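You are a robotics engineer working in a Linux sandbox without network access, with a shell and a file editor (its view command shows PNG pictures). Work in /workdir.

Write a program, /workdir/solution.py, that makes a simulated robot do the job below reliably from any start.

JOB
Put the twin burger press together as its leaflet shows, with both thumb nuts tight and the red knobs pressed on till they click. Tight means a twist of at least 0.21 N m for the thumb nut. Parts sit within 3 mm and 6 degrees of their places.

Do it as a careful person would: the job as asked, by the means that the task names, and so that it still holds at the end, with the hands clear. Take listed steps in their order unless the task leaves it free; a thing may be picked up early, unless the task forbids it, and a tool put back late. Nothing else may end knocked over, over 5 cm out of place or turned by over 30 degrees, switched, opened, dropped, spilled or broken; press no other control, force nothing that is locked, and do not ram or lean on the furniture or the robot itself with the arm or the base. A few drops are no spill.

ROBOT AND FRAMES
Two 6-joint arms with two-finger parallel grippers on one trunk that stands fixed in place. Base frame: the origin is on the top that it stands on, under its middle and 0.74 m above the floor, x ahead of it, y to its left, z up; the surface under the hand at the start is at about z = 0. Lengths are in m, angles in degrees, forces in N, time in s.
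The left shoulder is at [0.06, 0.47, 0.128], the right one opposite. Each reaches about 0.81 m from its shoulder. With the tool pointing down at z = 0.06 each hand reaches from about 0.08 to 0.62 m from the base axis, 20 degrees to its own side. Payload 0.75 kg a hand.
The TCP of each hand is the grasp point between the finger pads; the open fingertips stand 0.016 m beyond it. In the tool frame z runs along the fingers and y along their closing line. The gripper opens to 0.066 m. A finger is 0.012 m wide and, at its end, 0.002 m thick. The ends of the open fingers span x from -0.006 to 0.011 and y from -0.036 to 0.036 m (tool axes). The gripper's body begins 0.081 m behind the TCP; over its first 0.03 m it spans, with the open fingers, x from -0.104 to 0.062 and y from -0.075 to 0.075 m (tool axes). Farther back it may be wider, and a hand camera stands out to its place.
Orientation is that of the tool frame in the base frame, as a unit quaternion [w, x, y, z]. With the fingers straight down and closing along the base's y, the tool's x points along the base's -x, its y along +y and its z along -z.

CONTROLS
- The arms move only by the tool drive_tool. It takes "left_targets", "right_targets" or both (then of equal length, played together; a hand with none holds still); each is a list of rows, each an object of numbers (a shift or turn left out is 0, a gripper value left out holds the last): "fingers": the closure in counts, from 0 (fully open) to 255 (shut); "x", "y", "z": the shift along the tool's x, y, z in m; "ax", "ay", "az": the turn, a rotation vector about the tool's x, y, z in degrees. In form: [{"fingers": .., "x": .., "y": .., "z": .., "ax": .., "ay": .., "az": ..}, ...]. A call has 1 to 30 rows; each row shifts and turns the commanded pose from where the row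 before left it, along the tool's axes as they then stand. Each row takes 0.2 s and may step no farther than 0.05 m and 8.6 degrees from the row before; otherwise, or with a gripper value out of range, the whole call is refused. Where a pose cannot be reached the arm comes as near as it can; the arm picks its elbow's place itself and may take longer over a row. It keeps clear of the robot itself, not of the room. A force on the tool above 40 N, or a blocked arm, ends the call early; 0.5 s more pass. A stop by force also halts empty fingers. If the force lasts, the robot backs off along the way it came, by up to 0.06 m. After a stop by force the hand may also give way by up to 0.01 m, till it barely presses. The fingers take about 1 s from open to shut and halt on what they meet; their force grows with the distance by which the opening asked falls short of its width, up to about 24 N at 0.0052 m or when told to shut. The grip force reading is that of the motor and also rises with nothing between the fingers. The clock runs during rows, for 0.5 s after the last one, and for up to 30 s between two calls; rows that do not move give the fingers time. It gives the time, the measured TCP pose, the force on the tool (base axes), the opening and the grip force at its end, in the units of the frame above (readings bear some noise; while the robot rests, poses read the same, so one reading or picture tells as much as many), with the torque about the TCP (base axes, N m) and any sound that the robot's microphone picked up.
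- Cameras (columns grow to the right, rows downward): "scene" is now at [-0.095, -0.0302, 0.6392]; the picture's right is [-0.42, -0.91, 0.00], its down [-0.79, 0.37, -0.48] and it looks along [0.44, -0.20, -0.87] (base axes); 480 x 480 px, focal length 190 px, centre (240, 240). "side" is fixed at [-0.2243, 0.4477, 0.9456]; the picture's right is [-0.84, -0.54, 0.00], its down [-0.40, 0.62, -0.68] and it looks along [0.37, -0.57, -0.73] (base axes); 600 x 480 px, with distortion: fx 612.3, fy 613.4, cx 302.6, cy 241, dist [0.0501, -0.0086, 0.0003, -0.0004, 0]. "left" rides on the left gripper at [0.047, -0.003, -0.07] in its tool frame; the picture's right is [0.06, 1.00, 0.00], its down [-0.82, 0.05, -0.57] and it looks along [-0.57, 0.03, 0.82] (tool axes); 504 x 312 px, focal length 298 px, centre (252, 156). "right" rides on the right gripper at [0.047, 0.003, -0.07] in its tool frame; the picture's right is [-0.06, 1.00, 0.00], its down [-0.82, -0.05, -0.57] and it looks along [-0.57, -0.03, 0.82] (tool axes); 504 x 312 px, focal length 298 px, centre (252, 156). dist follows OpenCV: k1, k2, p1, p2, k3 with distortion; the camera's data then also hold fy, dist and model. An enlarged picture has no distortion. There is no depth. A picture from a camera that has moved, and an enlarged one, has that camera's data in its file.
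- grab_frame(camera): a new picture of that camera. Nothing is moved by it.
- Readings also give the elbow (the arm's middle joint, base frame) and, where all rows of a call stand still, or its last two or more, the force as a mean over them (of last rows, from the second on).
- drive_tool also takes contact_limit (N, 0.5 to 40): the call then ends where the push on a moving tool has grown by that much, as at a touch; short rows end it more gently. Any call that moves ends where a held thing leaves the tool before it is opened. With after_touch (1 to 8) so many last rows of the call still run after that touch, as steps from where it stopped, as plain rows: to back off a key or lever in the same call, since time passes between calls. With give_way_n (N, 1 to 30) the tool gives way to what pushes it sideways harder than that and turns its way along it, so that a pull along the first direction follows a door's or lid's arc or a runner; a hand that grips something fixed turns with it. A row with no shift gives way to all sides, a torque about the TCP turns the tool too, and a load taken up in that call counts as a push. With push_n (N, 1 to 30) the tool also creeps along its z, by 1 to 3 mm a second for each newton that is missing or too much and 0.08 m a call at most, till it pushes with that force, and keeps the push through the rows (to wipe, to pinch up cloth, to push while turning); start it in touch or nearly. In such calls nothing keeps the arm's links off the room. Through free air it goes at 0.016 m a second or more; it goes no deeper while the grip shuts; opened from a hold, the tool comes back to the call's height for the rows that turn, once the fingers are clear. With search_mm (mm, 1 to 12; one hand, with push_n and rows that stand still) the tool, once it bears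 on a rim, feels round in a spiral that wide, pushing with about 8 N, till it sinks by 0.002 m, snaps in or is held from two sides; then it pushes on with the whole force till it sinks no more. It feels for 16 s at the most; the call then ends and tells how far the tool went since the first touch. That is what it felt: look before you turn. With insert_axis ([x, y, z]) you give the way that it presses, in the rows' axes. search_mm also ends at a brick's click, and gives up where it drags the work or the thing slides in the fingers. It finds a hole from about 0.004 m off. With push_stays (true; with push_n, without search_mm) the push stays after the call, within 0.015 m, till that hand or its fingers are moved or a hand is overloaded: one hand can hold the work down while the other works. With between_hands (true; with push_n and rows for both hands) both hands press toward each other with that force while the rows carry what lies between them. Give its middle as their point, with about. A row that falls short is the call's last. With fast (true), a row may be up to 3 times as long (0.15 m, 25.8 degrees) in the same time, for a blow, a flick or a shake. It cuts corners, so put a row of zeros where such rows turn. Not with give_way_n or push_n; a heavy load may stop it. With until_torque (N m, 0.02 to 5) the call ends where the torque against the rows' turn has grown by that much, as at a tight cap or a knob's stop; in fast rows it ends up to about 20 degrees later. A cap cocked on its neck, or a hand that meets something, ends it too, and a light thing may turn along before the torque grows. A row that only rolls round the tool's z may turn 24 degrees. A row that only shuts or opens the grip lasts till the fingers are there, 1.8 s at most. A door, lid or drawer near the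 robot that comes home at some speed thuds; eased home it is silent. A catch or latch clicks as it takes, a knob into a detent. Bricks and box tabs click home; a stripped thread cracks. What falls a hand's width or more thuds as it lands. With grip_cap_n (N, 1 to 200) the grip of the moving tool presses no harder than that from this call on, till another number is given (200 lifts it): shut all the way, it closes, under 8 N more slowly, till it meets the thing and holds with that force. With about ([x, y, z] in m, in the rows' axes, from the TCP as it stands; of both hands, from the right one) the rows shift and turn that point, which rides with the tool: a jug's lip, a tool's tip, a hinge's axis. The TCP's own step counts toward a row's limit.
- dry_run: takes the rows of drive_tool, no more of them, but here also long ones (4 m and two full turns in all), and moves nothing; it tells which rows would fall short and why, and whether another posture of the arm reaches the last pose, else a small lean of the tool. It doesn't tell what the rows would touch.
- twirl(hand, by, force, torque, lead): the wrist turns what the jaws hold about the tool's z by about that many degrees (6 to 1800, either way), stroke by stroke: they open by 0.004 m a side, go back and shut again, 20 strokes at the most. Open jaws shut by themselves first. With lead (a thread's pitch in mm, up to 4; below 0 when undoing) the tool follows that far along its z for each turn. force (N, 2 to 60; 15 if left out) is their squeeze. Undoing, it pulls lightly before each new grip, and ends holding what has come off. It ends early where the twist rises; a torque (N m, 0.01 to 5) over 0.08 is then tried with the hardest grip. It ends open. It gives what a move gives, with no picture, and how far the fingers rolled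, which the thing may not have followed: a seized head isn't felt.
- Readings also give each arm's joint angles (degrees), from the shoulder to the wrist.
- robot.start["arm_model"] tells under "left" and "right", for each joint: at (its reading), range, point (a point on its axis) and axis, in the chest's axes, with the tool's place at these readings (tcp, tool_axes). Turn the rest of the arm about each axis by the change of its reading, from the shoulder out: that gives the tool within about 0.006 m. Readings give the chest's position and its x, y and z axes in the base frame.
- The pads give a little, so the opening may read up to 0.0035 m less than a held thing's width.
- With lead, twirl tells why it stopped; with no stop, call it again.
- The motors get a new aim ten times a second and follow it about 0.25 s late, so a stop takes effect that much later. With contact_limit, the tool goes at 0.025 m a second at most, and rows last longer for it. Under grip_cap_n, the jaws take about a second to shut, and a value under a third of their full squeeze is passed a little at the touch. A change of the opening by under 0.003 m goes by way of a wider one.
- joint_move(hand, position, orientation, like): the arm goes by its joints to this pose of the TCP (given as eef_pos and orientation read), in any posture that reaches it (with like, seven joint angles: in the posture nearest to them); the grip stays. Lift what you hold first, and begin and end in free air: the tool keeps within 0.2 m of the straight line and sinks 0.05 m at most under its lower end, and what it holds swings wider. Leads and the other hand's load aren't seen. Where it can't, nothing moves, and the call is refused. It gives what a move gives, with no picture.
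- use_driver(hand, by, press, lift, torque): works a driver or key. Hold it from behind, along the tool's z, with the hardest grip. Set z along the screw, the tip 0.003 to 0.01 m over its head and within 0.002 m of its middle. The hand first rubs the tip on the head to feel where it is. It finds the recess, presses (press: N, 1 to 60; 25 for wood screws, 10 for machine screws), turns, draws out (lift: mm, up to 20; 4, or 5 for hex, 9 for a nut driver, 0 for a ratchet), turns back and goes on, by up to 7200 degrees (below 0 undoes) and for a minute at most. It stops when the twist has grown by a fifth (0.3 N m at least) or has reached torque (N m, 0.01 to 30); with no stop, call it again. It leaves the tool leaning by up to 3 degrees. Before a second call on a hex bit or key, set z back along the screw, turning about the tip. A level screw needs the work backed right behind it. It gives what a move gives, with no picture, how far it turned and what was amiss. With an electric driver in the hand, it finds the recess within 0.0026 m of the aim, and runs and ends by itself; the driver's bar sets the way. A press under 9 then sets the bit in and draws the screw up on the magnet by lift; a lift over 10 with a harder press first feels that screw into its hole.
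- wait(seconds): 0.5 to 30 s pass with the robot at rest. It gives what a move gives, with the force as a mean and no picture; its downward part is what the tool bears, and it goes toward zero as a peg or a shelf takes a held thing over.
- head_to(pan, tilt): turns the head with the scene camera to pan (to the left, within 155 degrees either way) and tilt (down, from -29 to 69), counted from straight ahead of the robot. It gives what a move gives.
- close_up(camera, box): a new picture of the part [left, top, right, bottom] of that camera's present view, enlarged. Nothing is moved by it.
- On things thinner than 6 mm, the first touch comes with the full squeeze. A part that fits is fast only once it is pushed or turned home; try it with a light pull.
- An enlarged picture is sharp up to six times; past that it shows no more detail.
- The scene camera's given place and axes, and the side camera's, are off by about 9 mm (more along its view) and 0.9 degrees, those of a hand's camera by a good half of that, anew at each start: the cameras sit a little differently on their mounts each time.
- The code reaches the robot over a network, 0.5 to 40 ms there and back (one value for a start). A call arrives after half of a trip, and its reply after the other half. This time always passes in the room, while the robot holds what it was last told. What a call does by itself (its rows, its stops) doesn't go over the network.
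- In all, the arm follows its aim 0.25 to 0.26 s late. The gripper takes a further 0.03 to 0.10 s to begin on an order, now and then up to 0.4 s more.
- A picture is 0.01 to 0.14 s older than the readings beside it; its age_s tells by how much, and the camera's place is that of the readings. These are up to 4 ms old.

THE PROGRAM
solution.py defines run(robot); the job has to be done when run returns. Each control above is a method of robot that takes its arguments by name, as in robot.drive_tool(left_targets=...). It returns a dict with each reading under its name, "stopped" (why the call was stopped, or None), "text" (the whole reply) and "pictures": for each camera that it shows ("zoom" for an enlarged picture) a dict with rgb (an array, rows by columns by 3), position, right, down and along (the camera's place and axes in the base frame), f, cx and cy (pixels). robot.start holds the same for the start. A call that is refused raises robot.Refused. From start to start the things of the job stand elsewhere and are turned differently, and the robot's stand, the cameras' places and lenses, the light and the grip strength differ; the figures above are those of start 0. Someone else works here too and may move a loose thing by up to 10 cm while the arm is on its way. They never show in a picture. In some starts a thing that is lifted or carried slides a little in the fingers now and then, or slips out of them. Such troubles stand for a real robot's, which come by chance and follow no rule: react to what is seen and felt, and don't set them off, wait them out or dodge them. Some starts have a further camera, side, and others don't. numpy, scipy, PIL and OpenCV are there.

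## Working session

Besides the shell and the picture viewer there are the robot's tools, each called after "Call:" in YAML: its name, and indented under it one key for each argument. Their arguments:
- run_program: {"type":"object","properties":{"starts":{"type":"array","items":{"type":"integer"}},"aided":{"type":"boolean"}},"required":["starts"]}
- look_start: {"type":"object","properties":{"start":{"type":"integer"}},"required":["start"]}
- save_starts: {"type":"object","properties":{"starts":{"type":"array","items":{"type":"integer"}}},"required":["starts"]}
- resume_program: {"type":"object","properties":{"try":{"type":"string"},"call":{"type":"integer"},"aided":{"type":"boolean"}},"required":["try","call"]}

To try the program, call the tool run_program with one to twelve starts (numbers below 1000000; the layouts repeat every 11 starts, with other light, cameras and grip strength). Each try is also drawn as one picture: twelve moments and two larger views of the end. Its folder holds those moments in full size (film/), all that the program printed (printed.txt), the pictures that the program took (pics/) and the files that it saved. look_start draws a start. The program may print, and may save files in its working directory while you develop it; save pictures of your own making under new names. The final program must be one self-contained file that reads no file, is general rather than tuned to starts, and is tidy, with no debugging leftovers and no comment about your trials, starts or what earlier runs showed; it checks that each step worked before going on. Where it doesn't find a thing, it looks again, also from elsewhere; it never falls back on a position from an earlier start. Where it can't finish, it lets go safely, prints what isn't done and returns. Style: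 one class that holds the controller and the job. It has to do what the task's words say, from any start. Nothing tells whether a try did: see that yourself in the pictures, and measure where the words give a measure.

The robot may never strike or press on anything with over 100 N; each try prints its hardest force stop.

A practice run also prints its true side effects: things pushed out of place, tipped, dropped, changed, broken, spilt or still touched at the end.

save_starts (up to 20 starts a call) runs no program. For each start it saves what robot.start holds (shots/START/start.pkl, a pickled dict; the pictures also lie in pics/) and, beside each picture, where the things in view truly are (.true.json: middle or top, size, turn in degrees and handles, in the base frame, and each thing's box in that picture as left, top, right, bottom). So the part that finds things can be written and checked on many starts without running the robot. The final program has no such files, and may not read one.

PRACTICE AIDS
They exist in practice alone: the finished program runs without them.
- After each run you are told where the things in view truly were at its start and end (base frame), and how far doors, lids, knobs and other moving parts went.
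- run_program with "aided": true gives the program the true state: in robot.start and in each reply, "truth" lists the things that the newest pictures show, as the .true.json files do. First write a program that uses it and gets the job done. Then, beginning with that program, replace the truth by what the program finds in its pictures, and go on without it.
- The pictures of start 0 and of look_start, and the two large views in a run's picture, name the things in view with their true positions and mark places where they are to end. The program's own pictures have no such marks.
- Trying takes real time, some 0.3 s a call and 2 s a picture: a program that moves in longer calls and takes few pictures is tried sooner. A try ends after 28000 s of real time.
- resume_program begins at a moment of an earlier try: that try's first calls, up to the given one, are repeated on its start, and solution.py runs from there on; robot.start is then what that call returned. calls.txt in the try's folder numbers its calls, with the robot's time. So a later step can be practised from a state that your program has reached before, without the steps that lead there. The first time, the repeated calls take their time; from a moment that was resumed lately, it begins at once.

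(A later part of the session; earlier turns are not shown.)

```bash
cd /workdir && ls && cmp solution.py press.py && cmp solution.py keep_v4.py && wc -l solution.py src/*.py && ls runs | tail -15
```

```text
__pycache__
build.sh
dev
keep_v4.py
mont.py
pics
press.py
runs
shots
solution.py
src
src_v1
src_v2
src_v3
start0
tmp
  1676 solution.py
   273 src/a_head.py
   332 src/b_est.py
   185 src/c_find.py
   227 src/d_move.py
   659 src/e_job.py
  3352 total
048_start15
048_start16
048_start17
048_start18
049_start67
049_start68
049_start69
049_start70
049_start71
049_start72
049_start73
049_start74
049_start75
049_start76
049_start77
```

```bash
cd /workdir && cat runs/049_start77/printed.txt | tail -40; ls runs/049_start77; tail -30 runs/049_start77/calls.txt | cut -c1-200
```

```text
Setback with a ring: the arm stopped: stopped in row 7 (right hand): the held thing left the tool; the commanded pose is now the measured one.
Setback with a ring: the ring is not where it was.
Setback with a bridge: the arm stopped: stopped in row 18 (right hand): the held thing left the tool; the commanded pose is now the measured one.
Setback with a bridge: the bridge is not where it was.
Setback with a bridge: the bridge is not where it was.
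Setback with a bridge: the bridge is not where it was.
Setback with a bridge: the bridge is not where it was.
Setback with a bridge: the bridge is not where it was.
Setback with a bridge: the bridge is not where it was.
Setback with a bridge: the bridge is not where it was.
Setback with a bridge: the bridge is not where it was.
Giving up: the bridge could not be fitted.
Not fitted: bridge, nut, nut, knob, knob.
calls.txt
film
film.png
pics
printed.txt
solution.py
556 658.5 s close_up
557 658.6 s close_up
558 658.6 s close_up
559 658.7 s close_up
560 658.7 s close_up
561 662.0 s drive_tool
562 662.0 s dry_run
563 666.9 s drive_tool
564 666.9 s grab_frame
565 668.4 s drive_tool
566 669.3 s drive_tool
567 670.8 s drive_tool
568 671.7 s drive_tool
569 676.6 s drive_tool
570 676.6 s close_up
571 676.9 s close_up
572 676.9 s close_up
573 677.0 s close_up
574 677.0 s close_up
575 677.0 s close_up
576 677.1 s close_up
577 680.4 s drive_tool
578 680.5 s dry_run
579 685.3 s drive_tool
580 685.3 s grab_frame
581 686.7 s drive_tool
582 687.6 s drive_tool
583 689.1 s drive_tool
584 690.0 s drive_tool
585 694.9 s drive_tool
```

```bash
cd /workdir && cat src/a_head.py
```

```text
"""Assembles the twin burger press with the right arm.

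The head camera surveys the table. The hand camera then fits edge models of the parts to its
pictures, and one Kalman filter keeps the parts' poses together with the errors of the arm and of
the camera mounts. Lengths are in metres and angles in radians; the shape tables are in millimetres.
"""
import itertools
from types import SimpleNamespace

import cv2
import numpy as np
from scipy import ndimage, stats
from scipy.spatial.transform import Rotation

MM, DEG = 1e-3, np.pi / 180
EX, EY, EZ = np.eye(3)


def pose(place=(0, 0, 0), turn=(0, 0, 0)):
    """The 4 x 4 pose with this origin and rotation vector."""
    result = np.eye(4)
    result[:3, :3] = cv2.Rodrigues(np.asarray(turn, float))[0]
    result[:3, 3] = place
    return result


def turn_of(frame):
    return Rotation.from_matrix(frame[:3, :3]).as_rotvec()


def apply(frame, points):
    """Points of a frame in the world; a stack of frames gives a stack of them."""
    origin = frame[:3, 3] if frame.ndim == 2 else frame[..., None, :3, 3]
    return np.asarray(points) @ np.swapaxes(frame[..., :3, :3], -1, -2) + origin


def inverse(frame):
    return np.linalg.inv(frame)


def unit(vectors):
    return vectors / (np.linalg.norm(vectors, axis=-1, keepdims=True) + 1e-12)


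def wrap(angle, period=2 * np.pi):
    return (angle + period / 2) % period - period / 2


def heading(vector):
    return np.arctan2(vector[1], vector[0])


def twists(frame):
    """World twists (shift, turn) of unit shifts along and unit turns about a frame's axes."""
    axes, origin = frame[:3, :3], frame[:3, 3]
    return np.block([[axes, np.cross(origin, axes.T).T], [np.zeros((3, 3)), axes]])


# An edge is a list of samples: point, tangent, the normals of the two faces that meet there and the
# radius of its rounding. An edge with normals counts only where it is part of the outline.

def samples(points, tangents, first=(0, 0, 0), second=(0, 0, 0), rounding=0.):
    columns = np.broadcast_arrays(points * MM, tangents, first, second)
    return np.column_stack([*columns, np.full(len(points), rounding * MM)])


def rim(radius, z, x=0, facing=0, rounding=0.):
    angles = np.linspace(0, 2 * np.pi, int(20 + 2 * radius), endpoint=False)
    out = np.column_stack([np.cos(angles), np.sin(angles), 0 * angles])
    points = (radius - rounding) * out + [x, 0, z - facing * rounding]
    return samples(points, np.cross(EZ, out), out * abs(facing), facing * EZ, rounding)


def line(start, end, first=(0, 0, 0), second=(0, 0, 0), rounding=0., step=4):
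    start, end = np.array(start, float), np.array(end, float)
    count = max(3, int(np.linalg.norm(end - start) / step))
    return samples(np.linspace(start, end, count), unit(end - start), first, second, rounding)


def rod(radius, low, high, x=0):
    ends = (x, 0, low), (x, 0, high)
    return np.vstack([line(*ends, rounding=radius), line(*ends[::-1], rounding=radius)])


def border(half_x, half_y, z, facing=0, rounding=0.):
    sides = []
    for out, along, reach, span in (EX, EY, half_x, half_y), (EY, EX, half_y, half_x):
        for sign in 1, -1:
            middle = sign * out * (reach - rounding) + (z - facing * rounding) * EZ
            run = along * (span - rounding - 2)
            sides.append(line(middle - run, middle + run, sign * out * abs(facing), facing * EZ, rounding))
    return sides


def shape(edges, tubes=(), slab=None):
    """Each edge is matched as one feature. Tubes (x, radius, bore, low, high) and a slab (half x, half y,
    height) are the solid parts, and the hull is points on those."""
    features = np.concatenate([np.full(len(edge), number) for number, edge in enumerate(edges)])
    hull = [rim(radius, z, x)[::3] for x, radius, _, *ends in tubes for z in ends]
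    if slab is not None:
        hull += [side[::3] for z in (0, slab[2]) for side in border(*slab[:2], z)]
    return SimpleNamespace(edges=np.vstack(edges), features=features, tubes=np.reshape(tubes, (-1, 5)) * MM,
                           slab=None if slab is None else np.array(slab) * MM, hull=np.vstack(hull or edges)[:, :3])


def finger(side):
    """The outline of a fingertip as the hand camera sees it, drawn at an opening of twice HALF_GAP."""
    strokes = np.array([[[-9.6, 2.1, -6.3], [-1.9, 0, 14.8]], [[-0.6, -0.15, 15.8], [7.6, -0.05, 15.9]],
                        [[9.05, 3.4, 12], [11.85, 10.25, -2.8]]])
    return np.vstack([line(*stroke, step=1.1) for stroke in (strokes + HALF_GAP * EY) * [1, side, 1]])


HALF_GAP = 10
SEATS, POSTS = (-36, 36), (-88, 88)
SHAPES = {
    "fingers": shape([finger(1), finger(-1)]),
    "base": shape(
        border(104.85, 44.8, 16.85, 1, 2.55)
        + [np.vstack([rim(30.5, 17.4, x), rim(32.1, 22.85, x), rim(34.2, 22.85, x)]) for x in SEATS]
        + [np.vstack([rim(8.05, 80.25, x), rim(3, 102.3, x), rod(7.95, 30, 76, x), rod(3.95, 84, 99, x)])
           for x in POSTS],
        [(x, 34.5, 31, 17, 22) for x in SEATS] + [(x, 8, 0, 17, 80) for x in POSTS]
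        + [(x, 3.7, 0, 80, 101.5) for x in POSTS], (103.8, 43.8, 16)),
    "ring": shape([np.vstack([rim(29.75, 32.05), rim(27, 31), rim(27, 1.2), rod(30.15, 3, 29)])],
                  [(0, 30, 27, 0, 31)]),
    "disc": shape([np.vstack([rim(26.2, 10.1, 0, 1, 2.1), rim(26.2, -0.1, 0, -1, 2.1)])], [(0, 25.6, 0, 0.6, 9.4)]),
    "plunger": shape([np.vstack([rim(26.3, 16), rim(26.3, 0.1, 0, -1, 2)]),
                      np.vstack([rod(6, 22, 78), rim(6.05, 80.9, 0, 1), rod(4, 83, 92), rim(2.8, 94.6)])],
                     [(0, 25.8, 0, 1, 16), (0, 6, 0, 16, 80), (0, 3.8, 0, 80, 93)]),
    "bridge": shape(border(101.95, 13.85, 9.75) + [rim(6.8, 9.75, x) for x in SEATS]
                    + [rim(4.65, 9.75, x) for x in POSTS], slab=(102, 14, 10)),
    "nut": shape([np.vstack([rim(14.55, 15.05), rim(4.15, 15.05), rim(14.3, 4.3, 0, -1), rim(8.7, 0), rim(4.75, 0)])],
                 [(0, 14.3, 4.2, 4.5, 15), (0, 8.7, 3.6, 0, 4.5)]),
    "knob": shape([np.vstack([rim(15.8, 23.85, 0, 1, 3.3), rim(15.8, 12.9, 0, -1, 1.5), rim(9.7, 0), rim(4.4, 0),
                              rod(9.7, 2, 10)])],
                  [(0, 15.3, 0, 13.5, 22), (0, 9.7, 0, 0, 13.5)]),
}
FEATURES = max(model.features.max() for model in SHAPES.values()) + 1

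# How each kind shows from above: its colour, the height of the face that has it, and that face's
# size as a radius or as half length and half width.
FACES = {"base": ("green", 17, (105, 45)), "bridge": ("pale", 10, (102, 14)), "plunger": ("pale", 13, 26),
         "disc": ("pale", 10, 26), "ring": ("pale", 32, 28.5), "nut": ("dark", 12, 15), "knob": ("red", 19, 16)}

# The parts in the leaflet's order. On the part: the width that the fingers hold, its height, and the
# height of the fingertips. How much wider they open to let go, and the leans that the hand may have.
# For its underside, above the table: where it must pass into a narrow fit, the depth to which the hand
# brings it and where it rests. Its distance from the press's middle, and the kind of part that it goes
# into or onto where that is loose itself.
HANDLING = {kind: SimpleNamespace(**dict(zip(
    ("width", "height", "grip", "slack", "leans", "gates", "depth", "rest", "pitch", "mate"), row)))
    for kind, row in {
        "ring": (60, 32, 15, 6, (-18, 18), (23,), 17, 17, 36, None),
        "disc": (52, 10, 4.6, 4, (-3, 3), (49,), 46.2, 17, 36, "ring"),
        "plunger": (12, 95, 48, 12, (-6, 18), (49,), 27, 27, 36, "ring"),
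        "bridge": (28, 10, 2.5, 12, (-18, 18), (121.5, 108, 102), 80, 80, 0, None),
        "nut": (29.5, 15, 6.5, 12, (-12, 12), (102.3,), 98.5, 90, 88, None),
        "knob": (32, 26, 13, 12, (-6, 6), (121.5,), 115, 111.5, 36, "plunger")}.items()}
STEPS = [(kind, side) for kind, handling in HANDLING.items() for side in ((1, -1) if handling.pitch else (0,))]

# The width of a plunger's pin, the height at which its rod ends, and the grips that serve where the usual
# one is out of reach.
PIN_WIDTH, ROD_END, HIGH_GRIPS = 8, 81, (66, 88)

# The nuts' thread pitch in mm, and the push of a touch in N.
THREAD, TOUCH = 1.25, 5

# In N m: the twist that is tight, that aimed at, the wrist's own drag and the most that its reading is off.
TIGHT, TWIST, DRAG, JITTER = 0.21, 0.3, 0.04, 0.12

# The share of its edges that a newly found thing must show.
CERTAIN = {"base": 0.55, "ring": 0.62, "disc": 0.62, "plunger": 0.45, "bridge": 0.75, "nut": 0.7, "knob": 0.76}

# Doubts about a pose: sideways and upward in mm, tilt and turn in degrees.
STEADY, NUDGED, LYING = (0.25, 0.1, 0.25, 0.25), (0.8, 0, 0, 0.5), (8, 0.05, 0.05, 4)
SEATED, SLID, ASKEW, FALLEN = (0.45, 0.15, 0.25, 0.3), (2, 2, 3, 3), (6, 6, 10, 8), (10, 10, 15, 0)

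# The ways in which a fallen part may point: headings and tilts.
ATTITUDES = [(yaw, tilt) for tilt in np.linspace(0, np.pi, 9)
             for yaw in np.linspace(0, 2 * np.pi, int(16 * np.sin(tilt)) + 1, endpoint=False)]

SHOULDER = np.array([0.06, -0.47, 0.128])
LINKS = np.array([SHOULDER, [0, 0, 0], [0.05955, 0, 0.3], [0, 0, 0.3], [0, 0, 0], [0, 0, 0]])
AXES = np.array([EZ, EY, EY, EZ, EY, EZ])
TOOL_LENGTH, TIP, OPEN = 0.2, 0.016, 0.066
PINCH = np.array([0.003, 0, TIP])
STILL = {"z": 0.}
MOUNT = pose([0.0473, 0.0028, -0.07], np.array([-26.88, -28.52, 90.17]) * DEG)

# The outline of one finger in the tool's frame, with y counted outward from its pad.
FINGER = np.array([[-26, 6.7, -52], [-1.55, -0.15, 15.8], [8.55, -0.05, 15.9], [8.3, 1.7, 15.9], [15.2, 18.2, -20],
                   [25.8, 6.8, -46.7], [22, 34, -50]])

# The joints' limits, and how far each must be led to overcome its friction.
LIMITS = np.array([[-170, -100, 24, -170, 12, -170], [170, 66, 172, 170, 122, 170]]) * DEG
FRICTION = np.array([0.13, 0.8, 0.36, 0.16, 0.22, 0.18]) * DEG

# Balls (x, y, z, radius) that enclose a finger, with y counted from its pad, and the rest of the hand.
FINGER_BALLS = np.array([[0.5, 1.5, 14, 2], [6.5, 1.5, 14, 2], [-2, 4.5, 3, 4], [7, 4.5, 3, 4], [-4, 8, -12, 7],
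                         [7, 8, -12, 7], [-8, 13, -30, 11], [9, 13, -30, 11], [-12, 18, -55, 15], [12, 18, -55, 15]])
HAND_BALLS = np.array([[x, y, -97, 17] for x in (-25, 10) for y in (-60, -30, 0, 30, 60)]
                      + [[47, 0, -77, 16], [-80, 0, -106, 27], [-55, 0, -115, 25], [0, 0, -135, 36], [0, 0, -195, 36]])

# Those that enclose the back of the elbow, in metres in the upper arm's frame.
ELBOW_BALLS = np.array([[0, -0.03, 0.3, 0.036], [0, 0.03, 0.3, 0.036]])

# The arm's foot, whose rim stands clear of the table.
FOOT_RADIUS, FOOT_PLACE = 125, SHOULDER * [1, 1, 0]
FOOT = shape([rim(FOOT_RADIUS, 14)], [(0, FOOT_RADIUS - 4, 0, 14, 30)])

# The robot's own shoulder and neck: x, y, radius and height.
COLUMNS = np.array([[0.06, -0.47, 0.108, 0.09], [0.06, -0.47, 0.07, 0.17], [-0.06, -0.47, 0.055, 0.09],
                    [0, 0, 0.048, 0.04], [-0.01, 0, 0.035, 0.7]])

# Where the filter's state keeps the errors of the arm's joints and of the two cameras' mounts.
# Six entries for each thing follow.
JOINTS, HAND_CAMERA, HEAD_CAMERA = slice(0, 6), slice(6, 12), slice(12, 18)

# The map of the table: rows run along x and columns along y.
CELL = 1.5 * MM
MAP_X, MAP_Y = np.arange(-0.12, 0.70, CELL), np.arange(-0.76, 0.32, CELL)
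GRID = np.dstack(np.meshgrid(MAP_X, MAP_Y, 0, indexing="ij"))
WORK_AREA = (abs(GRID[..., 0] - 0.28) < 0.36) & (GRID[..., 1] < 0.24)
VOXEL = 4 * CELL


def chain(joints):
    """The frames of the arm's six joints and of the tool; joints may be a stack of postures."""
    joints = np.asarray(joints)
    frame, frames = np.eye(4), []
    for link, axis, angle in zip(LINKS, AXES, np.moveaxis(joints, -1, 0)):
        step = np.tile(pose(link), angle.shape + (1, 1))
        i, j = (0, 1) if axis[2] else (2, 0)
        step[..., i, i] = step[..., j, j] = np.cos(angle)
        step[..., j, i], step[..., i, j] = np.sin(angle), -np.sin(angle)
        frame = frame @ step
        frames.append(frame)
    return frames + [frame @ pose(TOOL_LENGTH * EZ)]


def solve_arm(tool):
    """The elbow-up posture for a tool pose, or for a stack of them; stretched where out of reach."""
    wrist = tool[..., :3, 3] - TOOL_LENGTH * tool[..., :3, 2] - SHOULDER
    upper, fore, crank = np.linalg.norm(LINKS[2]), LINKS[3, 2], np.arctan2(LINKS[2, 0], LINKS[2, 2])
    waist, out = np.arctan2(wrist[..., 1], wrist[..., 0]), np.hypot(wrist[..., 0], wrist[..., 1])
    bend = np.arccos(np.clip((out ** 2 + wrist[..., 2] ** 2 - upper ** 2 - fore ** 2) / (2 * upper * fore), -1, 1))
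    pitch = np.arctan2(out, wrist[..., 2]) - np.arctan2(fore * np.sin(bend), upper + fore * np.cos(bend))
    arm = np.stack([waist, pitch - crank, bend + crank], -1)
    forearm = chain(np.concatenate([arm, 0 * arm], -1))[2]
    rest = np.swapaxes(forearm[..., :3, :3], -1, -2) @ tool[..., :3, :3]
    hand = [np.arctan2(rest[..., 1, 2], rest[..., 0, 2]), np.arccos(np.clip(rest[..., 2, 2], -1, 1)),
            np.arctan2(rest[..., 2, 1], -rest[..., 2, 0])]
    return np.concatenate([arm, np.stack(hand, -1)], -1)


def blend(start, end, count):
    """Poses on the straight way from one to another, the first left out."""
    turn = turn_of(inverse(start) @ end)
    return np.array([pose((end - start)[:3, 3] * share) @ start @ pose(turn=turn * share)
                     for share in np.arange(1, count + 1) / count])


def pointing(place, yaw, lean=0., local=(0, 0, 0)):
    """The tool pose, fingers down, that has its point local at this place; a lean tips them along the yaw."""
    return pose(place, yaw * EZ) @ pose(turn=(np.pi - lean) * EY) @ pose(-np.asarray(local))


def sample(image, points):
    """Interpolated values of an image at points given as (column, row)."""
    points = np.asarray(points, np.float32)
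    return cv2.remap(image, points[..., 0], points[..., 1], cv2.INTER_LINEAR)
```

```bash
cd /workdir && cat src/b_est.py
```

```text
class PressAssembler:
    def __init__(self, robot):
        self.robot, self.setbacks = robot, (RuntimeError, ValueError, robot.Refused)
        self.reading = robot.start
        self.errors = np.zeros(HEAD_CAMERA.stop)
        self.covariance = np.diag(np.r_[np.array([2, 1, 0.6, 4, 1.8, 1.8]) * DEG, [5 * MM] * 3, [0.6 * DEG] * 3,
                                        [10 * MM] * 3, [1 * DEG] * 3] ** 2)
        self.things, self.fitted = [], {}
        self.fingers = self.add("fingers")
        self.put(self.fingers, "hand", self.where("hand"), (0.1, 0.1, 0.1, 0.1))
        self.seen_from = self.posture()
        self.aim, self.sense, self.lag = self.tool_reading(), np.zeros(6), np.zeros(6)
        self.clicked = False
        self.wall, self.first_survey, self.clutter, self.room = pose(SHOULDER - 0.13 * EY), None, None, None
        self.base = self.add("base")
        self.parts = [self.add(kind) for kind in FACES for step in STEPS if step[0] == kind]

    def call(self, control, **arguments):
        reply = getattr(self.robot, control)(**arguments)
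        if "right_eef_pos" in reply:
            self.reading = reply
        self.clicked |= any(sound in str(reply.get("heard")) for sound in ("snap", "click"))
        return reply

    # ---- what the robot believes ----

    def tool_reading(self, hand="right"):
        w, x, y, z = self.reading[hand + "_orientation"]
        return pose(self.reading[hand + "_eef_pos"], Rotation.from_quat([x, y, z, w]).as_rotvec())

    def posture(self):
        return solve_arm(self.tool_reading())

    def hand(self, joints=None):
        """The tool's true pose at these joint readings, and its twists by the filter's state."""
        joints = self.posture() if joints is None else joints
        frames = chain(joints + self.errors[JOINTS])
        slopes = np.zeros((6, len(self.covariance)))
        slopes[:, JOINTS] = np.column_stack([twists(f)[:, 3:] @ axis for f, axis in zip(frames, AXES)])
        return frames[-1], slopes

    def frame(self, thing, joints=None):
        """A thing's pose in the world, and its twists. It rests on the table, on a thing or in the hand."""
        if thing is None:
            return np.eye(4), np.zeros((6, len(self.covariance)))
        if thing == "hand":
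            return self.hand(joints)
        carrier, slopes = self.frame(thing.carrier, joints)
        frame = carrier @ thing.pose
        slopes[:, thing.slot] += twists(frame)
        return frame, slopes

    def where(self, thing):
        return self.frame(thing)[0]

    def camera(self, picture):
        if picture.joints is None:
            frame, slopes, slot = picture.given, self.frame(None)[1], HEAD_CAMERA
        else:
            (frame, slopes), slot = self.hand(picture.joints), HAND_CAMERA
            frame = frame @ MOUNT
        frame = frame @ pose(*self.errors[slot].reshape(2, 3))
        slopes[:, slot] += twists(frame)
        return frame, slopes

    def add(self, kind):
        size = len(self.covariance)
        self.covariance = np.pad(self.covariance, (0, 6))
        thing = SimpleNamespace(kind=kind, shape=SHAPES[kind], number=len(self.things), slot=slice(size, size + 6),
                                carrier=None, pose=None, last_seen=None)
        self.things.append(thing)
        return thing

    def put(self, thing, carrier, frame, spread):
        """Believes a thing to be at this world pose from now on, riding on the carrier."""
        thing.carrier, thing.pose = carrier, inverse(self.where(carrier)) @ frame
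        self.covariance[thing.slot] = self.covariance[:, thing.slot] = 0
        self.loosen(thing, spread)

    def forget(self, thing):
        if thing.pose is not None:
            thing.last_seen, thing.carrier, thing.pose = self.where(thing), None, None

    def known(self):
        """The base and the parts, as far as their poses are known."""
        return [thing for thing in [self.base] + self.parts
                if thing.pose is not None and (thing.carrier is not self.base or self.base.pose is not None)]

    def held(self):
        return next((part for part in self.parts if part.carrier == "hand"), None)

    def loosen(self, thing, spread):
        """Adds doubt to a pose: sideways and upward in mm, then tilt and turn in degrees."""
        side, up, tilt, spin = spread
        doubt = np.array([side * MM, side * MM, up * MM, tilt * DEG, tilt * DEG, spin * DEG])
        self.covariance[thing.slot, thing.slot] += np.diag(doubt ** 2 + 1e-12)

    def beliefs(self):
        return self.errors.copy(), [thing.pose for thing in self.things]

    def believe(self, beliefs, change=None):
        errors, poses = beliefs
        change = np.zeros(len(self.covariance)) if change is None else change
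        self.errors = errors + change[:len(errors)]
        for thing, old in zip(self.things, poses):
            thing.pose = None if old is None else old @ pose(*change[thing.slot].reshape(2, 3))

    # ---- fitting edge models to pictures ----

    def develop(self, shot, from_hand):
        """A picture with its colour gradients and the posture in which it was taken."""
        rgb = np.sqrt(np.asarray(shot["rgb"], np.float32) * 255)
        smooth = cv2.GaussianBlur(rgb, (0, 0), 0.9)
        dx, dy = (cv2.Scharr(smooth, -1, *order) / 32 for order in ((1, 0), (0, 1)))
        noise = 0.3 + 0.8 * np.median(np.sqrt((dx * dx + dy * dy).sum(2)))
        dx, dy = dx / noise, dy / noise
        grain = np.dstack([(dx * dx - dy * dy).sum(2), (2 * dx * dy).sum(2)])
        given = pose(shot["position"], Rotation.from_matrix(
            np.column_stack([shot["right"], shot["down"], shot["along"]])).as_rotvec())
        return SimpleNamespace(
            rgb=np.asarray(shot["rgb"]), given=given, focal=shot["f"], size=np.array(rgb.shape[1::-1]),
            centre=np.array([shot["cx"], shot["cy"]]) - 0.5, opening=self.opening(),
            joints=self.posture() if from_hand else None, slopes=(dx, dy),
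            grain=grain / (np.linalg.norm(grain, axis=2, keepdims=True) + 12))

    @staticmethod
    def project(picture, camera, points):
        local = apply(inverse(camera), points)
        return picture.centre + picture.focal * local[..., :2] / np.maximum(local[..., 2:], 0.004)

    def open_view(self, picture):
        """A mask: 2 where the view is open, 1 where the fingers cover it and 0 along the picture's edge."""
        mask = np.full(picture.size[::-1] - 6, 2, np.uint8)
        if picture.joints is not None:
            camera = inverse(self.hand(picture.joints)[0]) @ self.camera(picture)[0]
            for side in 1, -1:
                corners = (FINGER * MM + picture.opening / 2 * EY) * [1, side, 1]
                hull = cv2.convexHull(self.project(picture, camera, corners).astype(np.int32) - 3)
                cv2.fillConvexPoly(mask, hull, 1)
                cv2.polylines(mask, [hull], True, 1, int(picture.focal / 40) + 1)
        return np.pad(mask, 3)

    @staticmethod
    def blocked(solid, starts, eye, margin):
        """Which sight lines from these points to the eye pass through the solid grown by the margin."""
        ways = eye - starts + 1e-9

        def between(axis, low, high):
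            ends = np.array([low - margin - starts[:, axis], high + margin - starts[:, axis]]) / ways[:, axis]
            return ends.min(0), ends.max(0)

        def within(x, radius):
            offset, square = starts[:, :2] - [x, 0], (ways[:, :2] ** 2).sum(1)
            middle = -(offset * ways[:, :2]).sum(1) / square
            half = np.sqrt(np.maximum(middle ** 2 - ((offset ** 2).sum(1) - radius ** 2) / square, 0))
            return middle - half, middle + half

        def overlap(*spans):
            return np.max([s[0] for s in spans], 0).clip(0), np.min([s[1] for s in spans], 0).clip(None, 1)

        hit = np.zeros(len(starts), bool)
        for x, radius, bore, low, high in solid.tubes:
            enter, leave = overlap(within(x, radius + margin), between(2, low, high))
            first, last = within(x, np.maximum(bore - margin, 0) * (bore > 0))
            hit |= (enter < leave) & ((enter < first) | (leave > last))
        if solid.slab is not None:
            x, y, z = solid.slab
            enter, leave = overlap(between(0, -x, x), between(1, -y, y), between(2, 0, z))
            hit |= enter < leave
        return hit

    def edges_of(self, thing, picture, eye):
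        """The samples of a thing's edges that make its outline from this eye: where they are, which way is
        outward, and how the state moves them that way."""
        frame, slopes = self.frame(thing, picture.joints)
        points, tangents, first, second, rounding = np.split(thing.shape.edges, [3, 6, 9, 12], 1)
        if thing.kind == "fingers":
            points = points + np.sign(points * EY) * (picture.opening / 2 - HALF_GAP * MM)
        across = unit(np.cross(tangents, apply(inverse(frame), eye) - points))
        across[(across * (first + second)).sum(1) < 0] *= -1
        seen = ((across * first).sum(1) >= 0) & ((across * second).sum(1) >= 0)
        points, across = apply(frame, points + rounding * across)[seen], across[seen] @ frame[:3, :3].T
        return points, across, np.hstack([across, np.cross(points, across)]) @ slopes, thing.shape.features[seen]

    def outline(self, picture, thing, mask):
        """The thing's visible edge samples in the picture; the base's take in the parts that are fitted to it."""
        camera, camera_slopes = self.camera(picture)
        members = [thing] + [part for part in self.fitted.values() if part.carrier is thing]
        edges = [self.edges_of(member, picture, camera[:3, 3]) for member in members]
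        owners = np.repeat([member.number for member in members], [len(edge[0]) for edge in edges])
        points, across, slopes, features = (np.concatenate(column) for column in zip(*edges))
        pixels = self.project(picture, camera, points)
        seen = sample(mask, pixels[None])[0] > (thing.kind != "fingers")
        seen[seen] = ~self.blocked(FOOT, points[seen] - FOOT_PLACE, camera[:3, 3] - FOOT_PLACE, 0)
        for other in self.known():
            if seen.any():
                local = inverse(self.frame(other, picture.joints)[0])
                margin = np.where(owners[seen] == other.number, -0.4, 1.8 if other.carrier == "hand" else 0.8) * MM
                seen[seen] = ~self.blocked(other.shape, apply(local, points[seen]), apply(local, camera[:3, 3]), margin)
        points, across = points[seen], across[seen]
        normals = across @ camera[:3, :2]
        depths = (points - camera[:3, 3]) @ camera[:3, 2]
        return SimpleNamespace(
            pixels=pixels[seen], normals=unit(normals), scale=depths * np.linalg.norm(normals, axis=1) / picture.focal,
            slopes=slopes[seen] - np.hstack([across, np.cross(points, across)]) @ camera_slopes,
            features=(features + FEATURES * owners)[seen])

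    @staticmethod
    def nearest_edges(picture, outline, reach):
        """For each sample, the offset of the best edge within reach along its normal, and its weight."""
        normals = outline.normals[:, None]
        reach = np.maximum(reach / outline.scale, 1.5)[:, None]
        steps = np.arange(-np.ceil(reach.max()) - 1, np.ceil(reach.max()) + 1.1, 0.5)
        dx, dy = (sample(slope, outline.pixels[:, None] + steps[:, None] * normals) for slope in picture.slopes)
        across = np.linalg.norm(dx * normals[..., :1] + dy * normals[..., 1:], axis=-1)
        along = np.linalg.norm(dy * normals[..., :1] - dx * normals[..., 1:], axis=-1)
        before, here, after = across[:, :-2], across[:, 1:-1], across[:, 2:]
        offsets = steps[1:-1] + 0.25 * (before - after) / np.minimum(before - 2 * here + after, -1e-6)
        clear = (here - 1.5 * along[:, 1:-1] - 0.7).clip(0) * (here >= before) * (here > after) * (abs(offsets) < reach)
        weights = clear / (clear + 2)
        best = np.arange(len(reach)), (weights * np.exp(-1.5 * (steps[1:-1] / reach) ** 2)).argmax(1)
        return offsets[best].clip(-99, 99) * outline.scale, weights[best]

    @staticmethod
    def best_shifts(picture, outline, reach, groups):
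        """Shifts each group of samples as a whole to where it meets most edges; gives offsets and weights."""
        scale, count = np.median(outline.scale), int(np.clip(reach / MM, 6, 20))
        field = cv2.GaussianBlur(picture.grain, (0, 0), 0.6 * reach / count / scale)
        steps = np.linspace(-1, 1, 2 * count + 1) * reach / scale
        shifts = np.dstack(np.meshgrid(steps, steps)).reshape(-1, 2)
        shifts = shifts[np.linalg.norm(shifts, axis=1) <= steps[-1]]
        x, y = outline.normals.T
        met = np.einsum("nsk,nk->ns", sample(field, outline.pixels[:, None] + shifts),
                        np.column_stack([x * x - y * y, 2 * x * y]))
        offsets, weights = np.zeros((2, len(x)))
        for members in (groups == group for group in np.unique(groups)):
            score = met[members].mean(0) * (1 - 0.2 * (shifts ** 2).sum(1) / steps[-1] ** 2)
            offsets[members] = outline.normals[members] @ shifts[score.argmax()] * outline.scale[members]
            weights[members] = np.clip(3 * score.max(), 0, 1) * min(1, 30 / members.sum(), members.sum() / 12)
        return offsets, weights

    def match(self, pictures, thing, reach):
        """Moves the beliefs to where the thing's edges show, each sought up to reach from where it is expected.

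        Returns the share of the expected edges that show, and the covariance that goes with the result.
        """
        start, change = self.beliefs(), np.zeros(len(self.covariance))
        stages = [("whole", reach)]
        stages += [("features", window * MM) for window in (14, 10, 7, 5, 3.5, 2.5) if window * MM < reach / 2]
        stages += [("samples", window * MM) for window in (1.6, 1.2, 0.9, 0.7, 0.5, 0.5)]
        masks = [self.open_view(picture) for picture in pictures]
        for stage, window in stages:
            rows, found = [], np.zeros((2, FEATURES * len(self.things)))
            for picture, mask in zip(pictures, masks):
                outline = self.outline(picture, thing, mask)
                if len(outline.scale) < 6:
                    continue
                if stage == "samples":
                    offsets, weights = self.nearest_edges(picture, outline, window)
                    found += [np.bincount(outline.features, hits, found.shape[1]) for hits in (weights > 0.25, None)]
                else:
                    offsets, weights = self.best_shifts(picture, outline, window, outline.features * (stage != "whole"))
                noise = np.hypot(0.4 * MM if stage == "samples" else window / 5, 1.5 * outline.scale)
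                rows.append((outline.slopes, offsets + outline.slopes @ change, weights / noise ** 2,
                             np.maximum(window / 4, outline.scale)))
            if not rows:
                return 0, self.covariance
            slopes, offsets, weights, slack = (np.concatenate(column) for column in zip(*rows))
            trust = weights
            for _ in range(4):
                information = slopes.T @ (slopes * trust[:, None])
                posterior = np.linalg.solve(np.eye(len(change)) + self.covariance @ information, self.covariance)
                change = posterior @ (slopes.T @ (trust * offsets))
                trust = weights / (1 + ((offsets - slopes @ change) / slack) ** 2)
            self.believe(start, change)
        counts = np.minimum(found[1], 25)
        share = (counts * found[0] / np.maximum(found[1], 1)).sum() / max(counts.sum(), 20)
        return share, (posterior + posterior.T) / 2

    def fit(self, pictures, thing, reach, enough=0.65):
        """Takes over the match if the thing shows enough of its edges, and tells whether it did."""
        start = self.beliefs()
        share, covariance = self.match(pictures, thing, reach)
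        if share >= enough:
            self.covariance = covariance
        else:
            self.believe(start)
        return share >= enough

    def follow_up(self, pictures, thing, *doubts):
        """Fits a thing that may have moved. A greater doubt counts only where it explains clearly more."""
        enough = 0.6 if thing.carrier == "hand" else min(CERTAIN[thing.kind] + 0.05, 0.65)
        start, prior, result = self.beliefs(), self.covariance, None
        for doubt in doubts:
            if enough < 0.93:
                self.covariance = prior.copy()
                self.loosen(thing, doubt)
                share, covariance = self.match(pictures, thing, (2.5 + 2 * doubt[0]) * MM)
                if share >= enough:
                    enough, result = share + 0.08, (self.beliefs(), covariance)
                self.believe(start)
        beliefs, self.covariance = result or (start, prior)
        self.believe(beliefs)
        return result is not None

    def try_poses(self, pictures, thing, frames, doubt):
        """Matches a thing from each of these world poses, without believing any. Of the one that explains
        most edges, gives the share that shows and the pose that it took."""
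        start, prior, results = self.beliefs(), self.covariance, []
        reach = (2.5 + 2 * doubt[0] + doubt[2] * DEG * HANDLING[thing.kind].height) * MM
        for frame in frames:
            self.covariance = 0 * prior
            self.put(thing, thing.carrier, frame, doubt)
            share, frame = self.match(pictures, thing, reach)[0], self.where(thing)
            if apply(frame, thing.shape.hull)[:, 2].min() > -5 * MM:
                results.append(((share - 0.6) * self.samples_in_view(pictures, thing), share, frame))
        self.covariance = prior
        self.believe(start)
        return max(results, key=lambda result: result[0], default=(0, 0, None))[1:]

    def samples_in_view(self, pictures, thing):
        return sum(len(self.outline(picture, thing, self.open_view(picture)).pixels) for picture in pictures)

    def guess(self, pictures, thing, carrier, frames, doubt, enough=0.7):
        """Fits the thing from the first of these world poses at which it shows; it is forgotten if none does."""
        for frame in frames:
            self.put(thing, carrier, frame, doubt)
            if self.fit(pictures, thing, (2.5 + 2 * doubt[0]) * MM, enough):
                return True
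        self.forget(thing)
        return False
```

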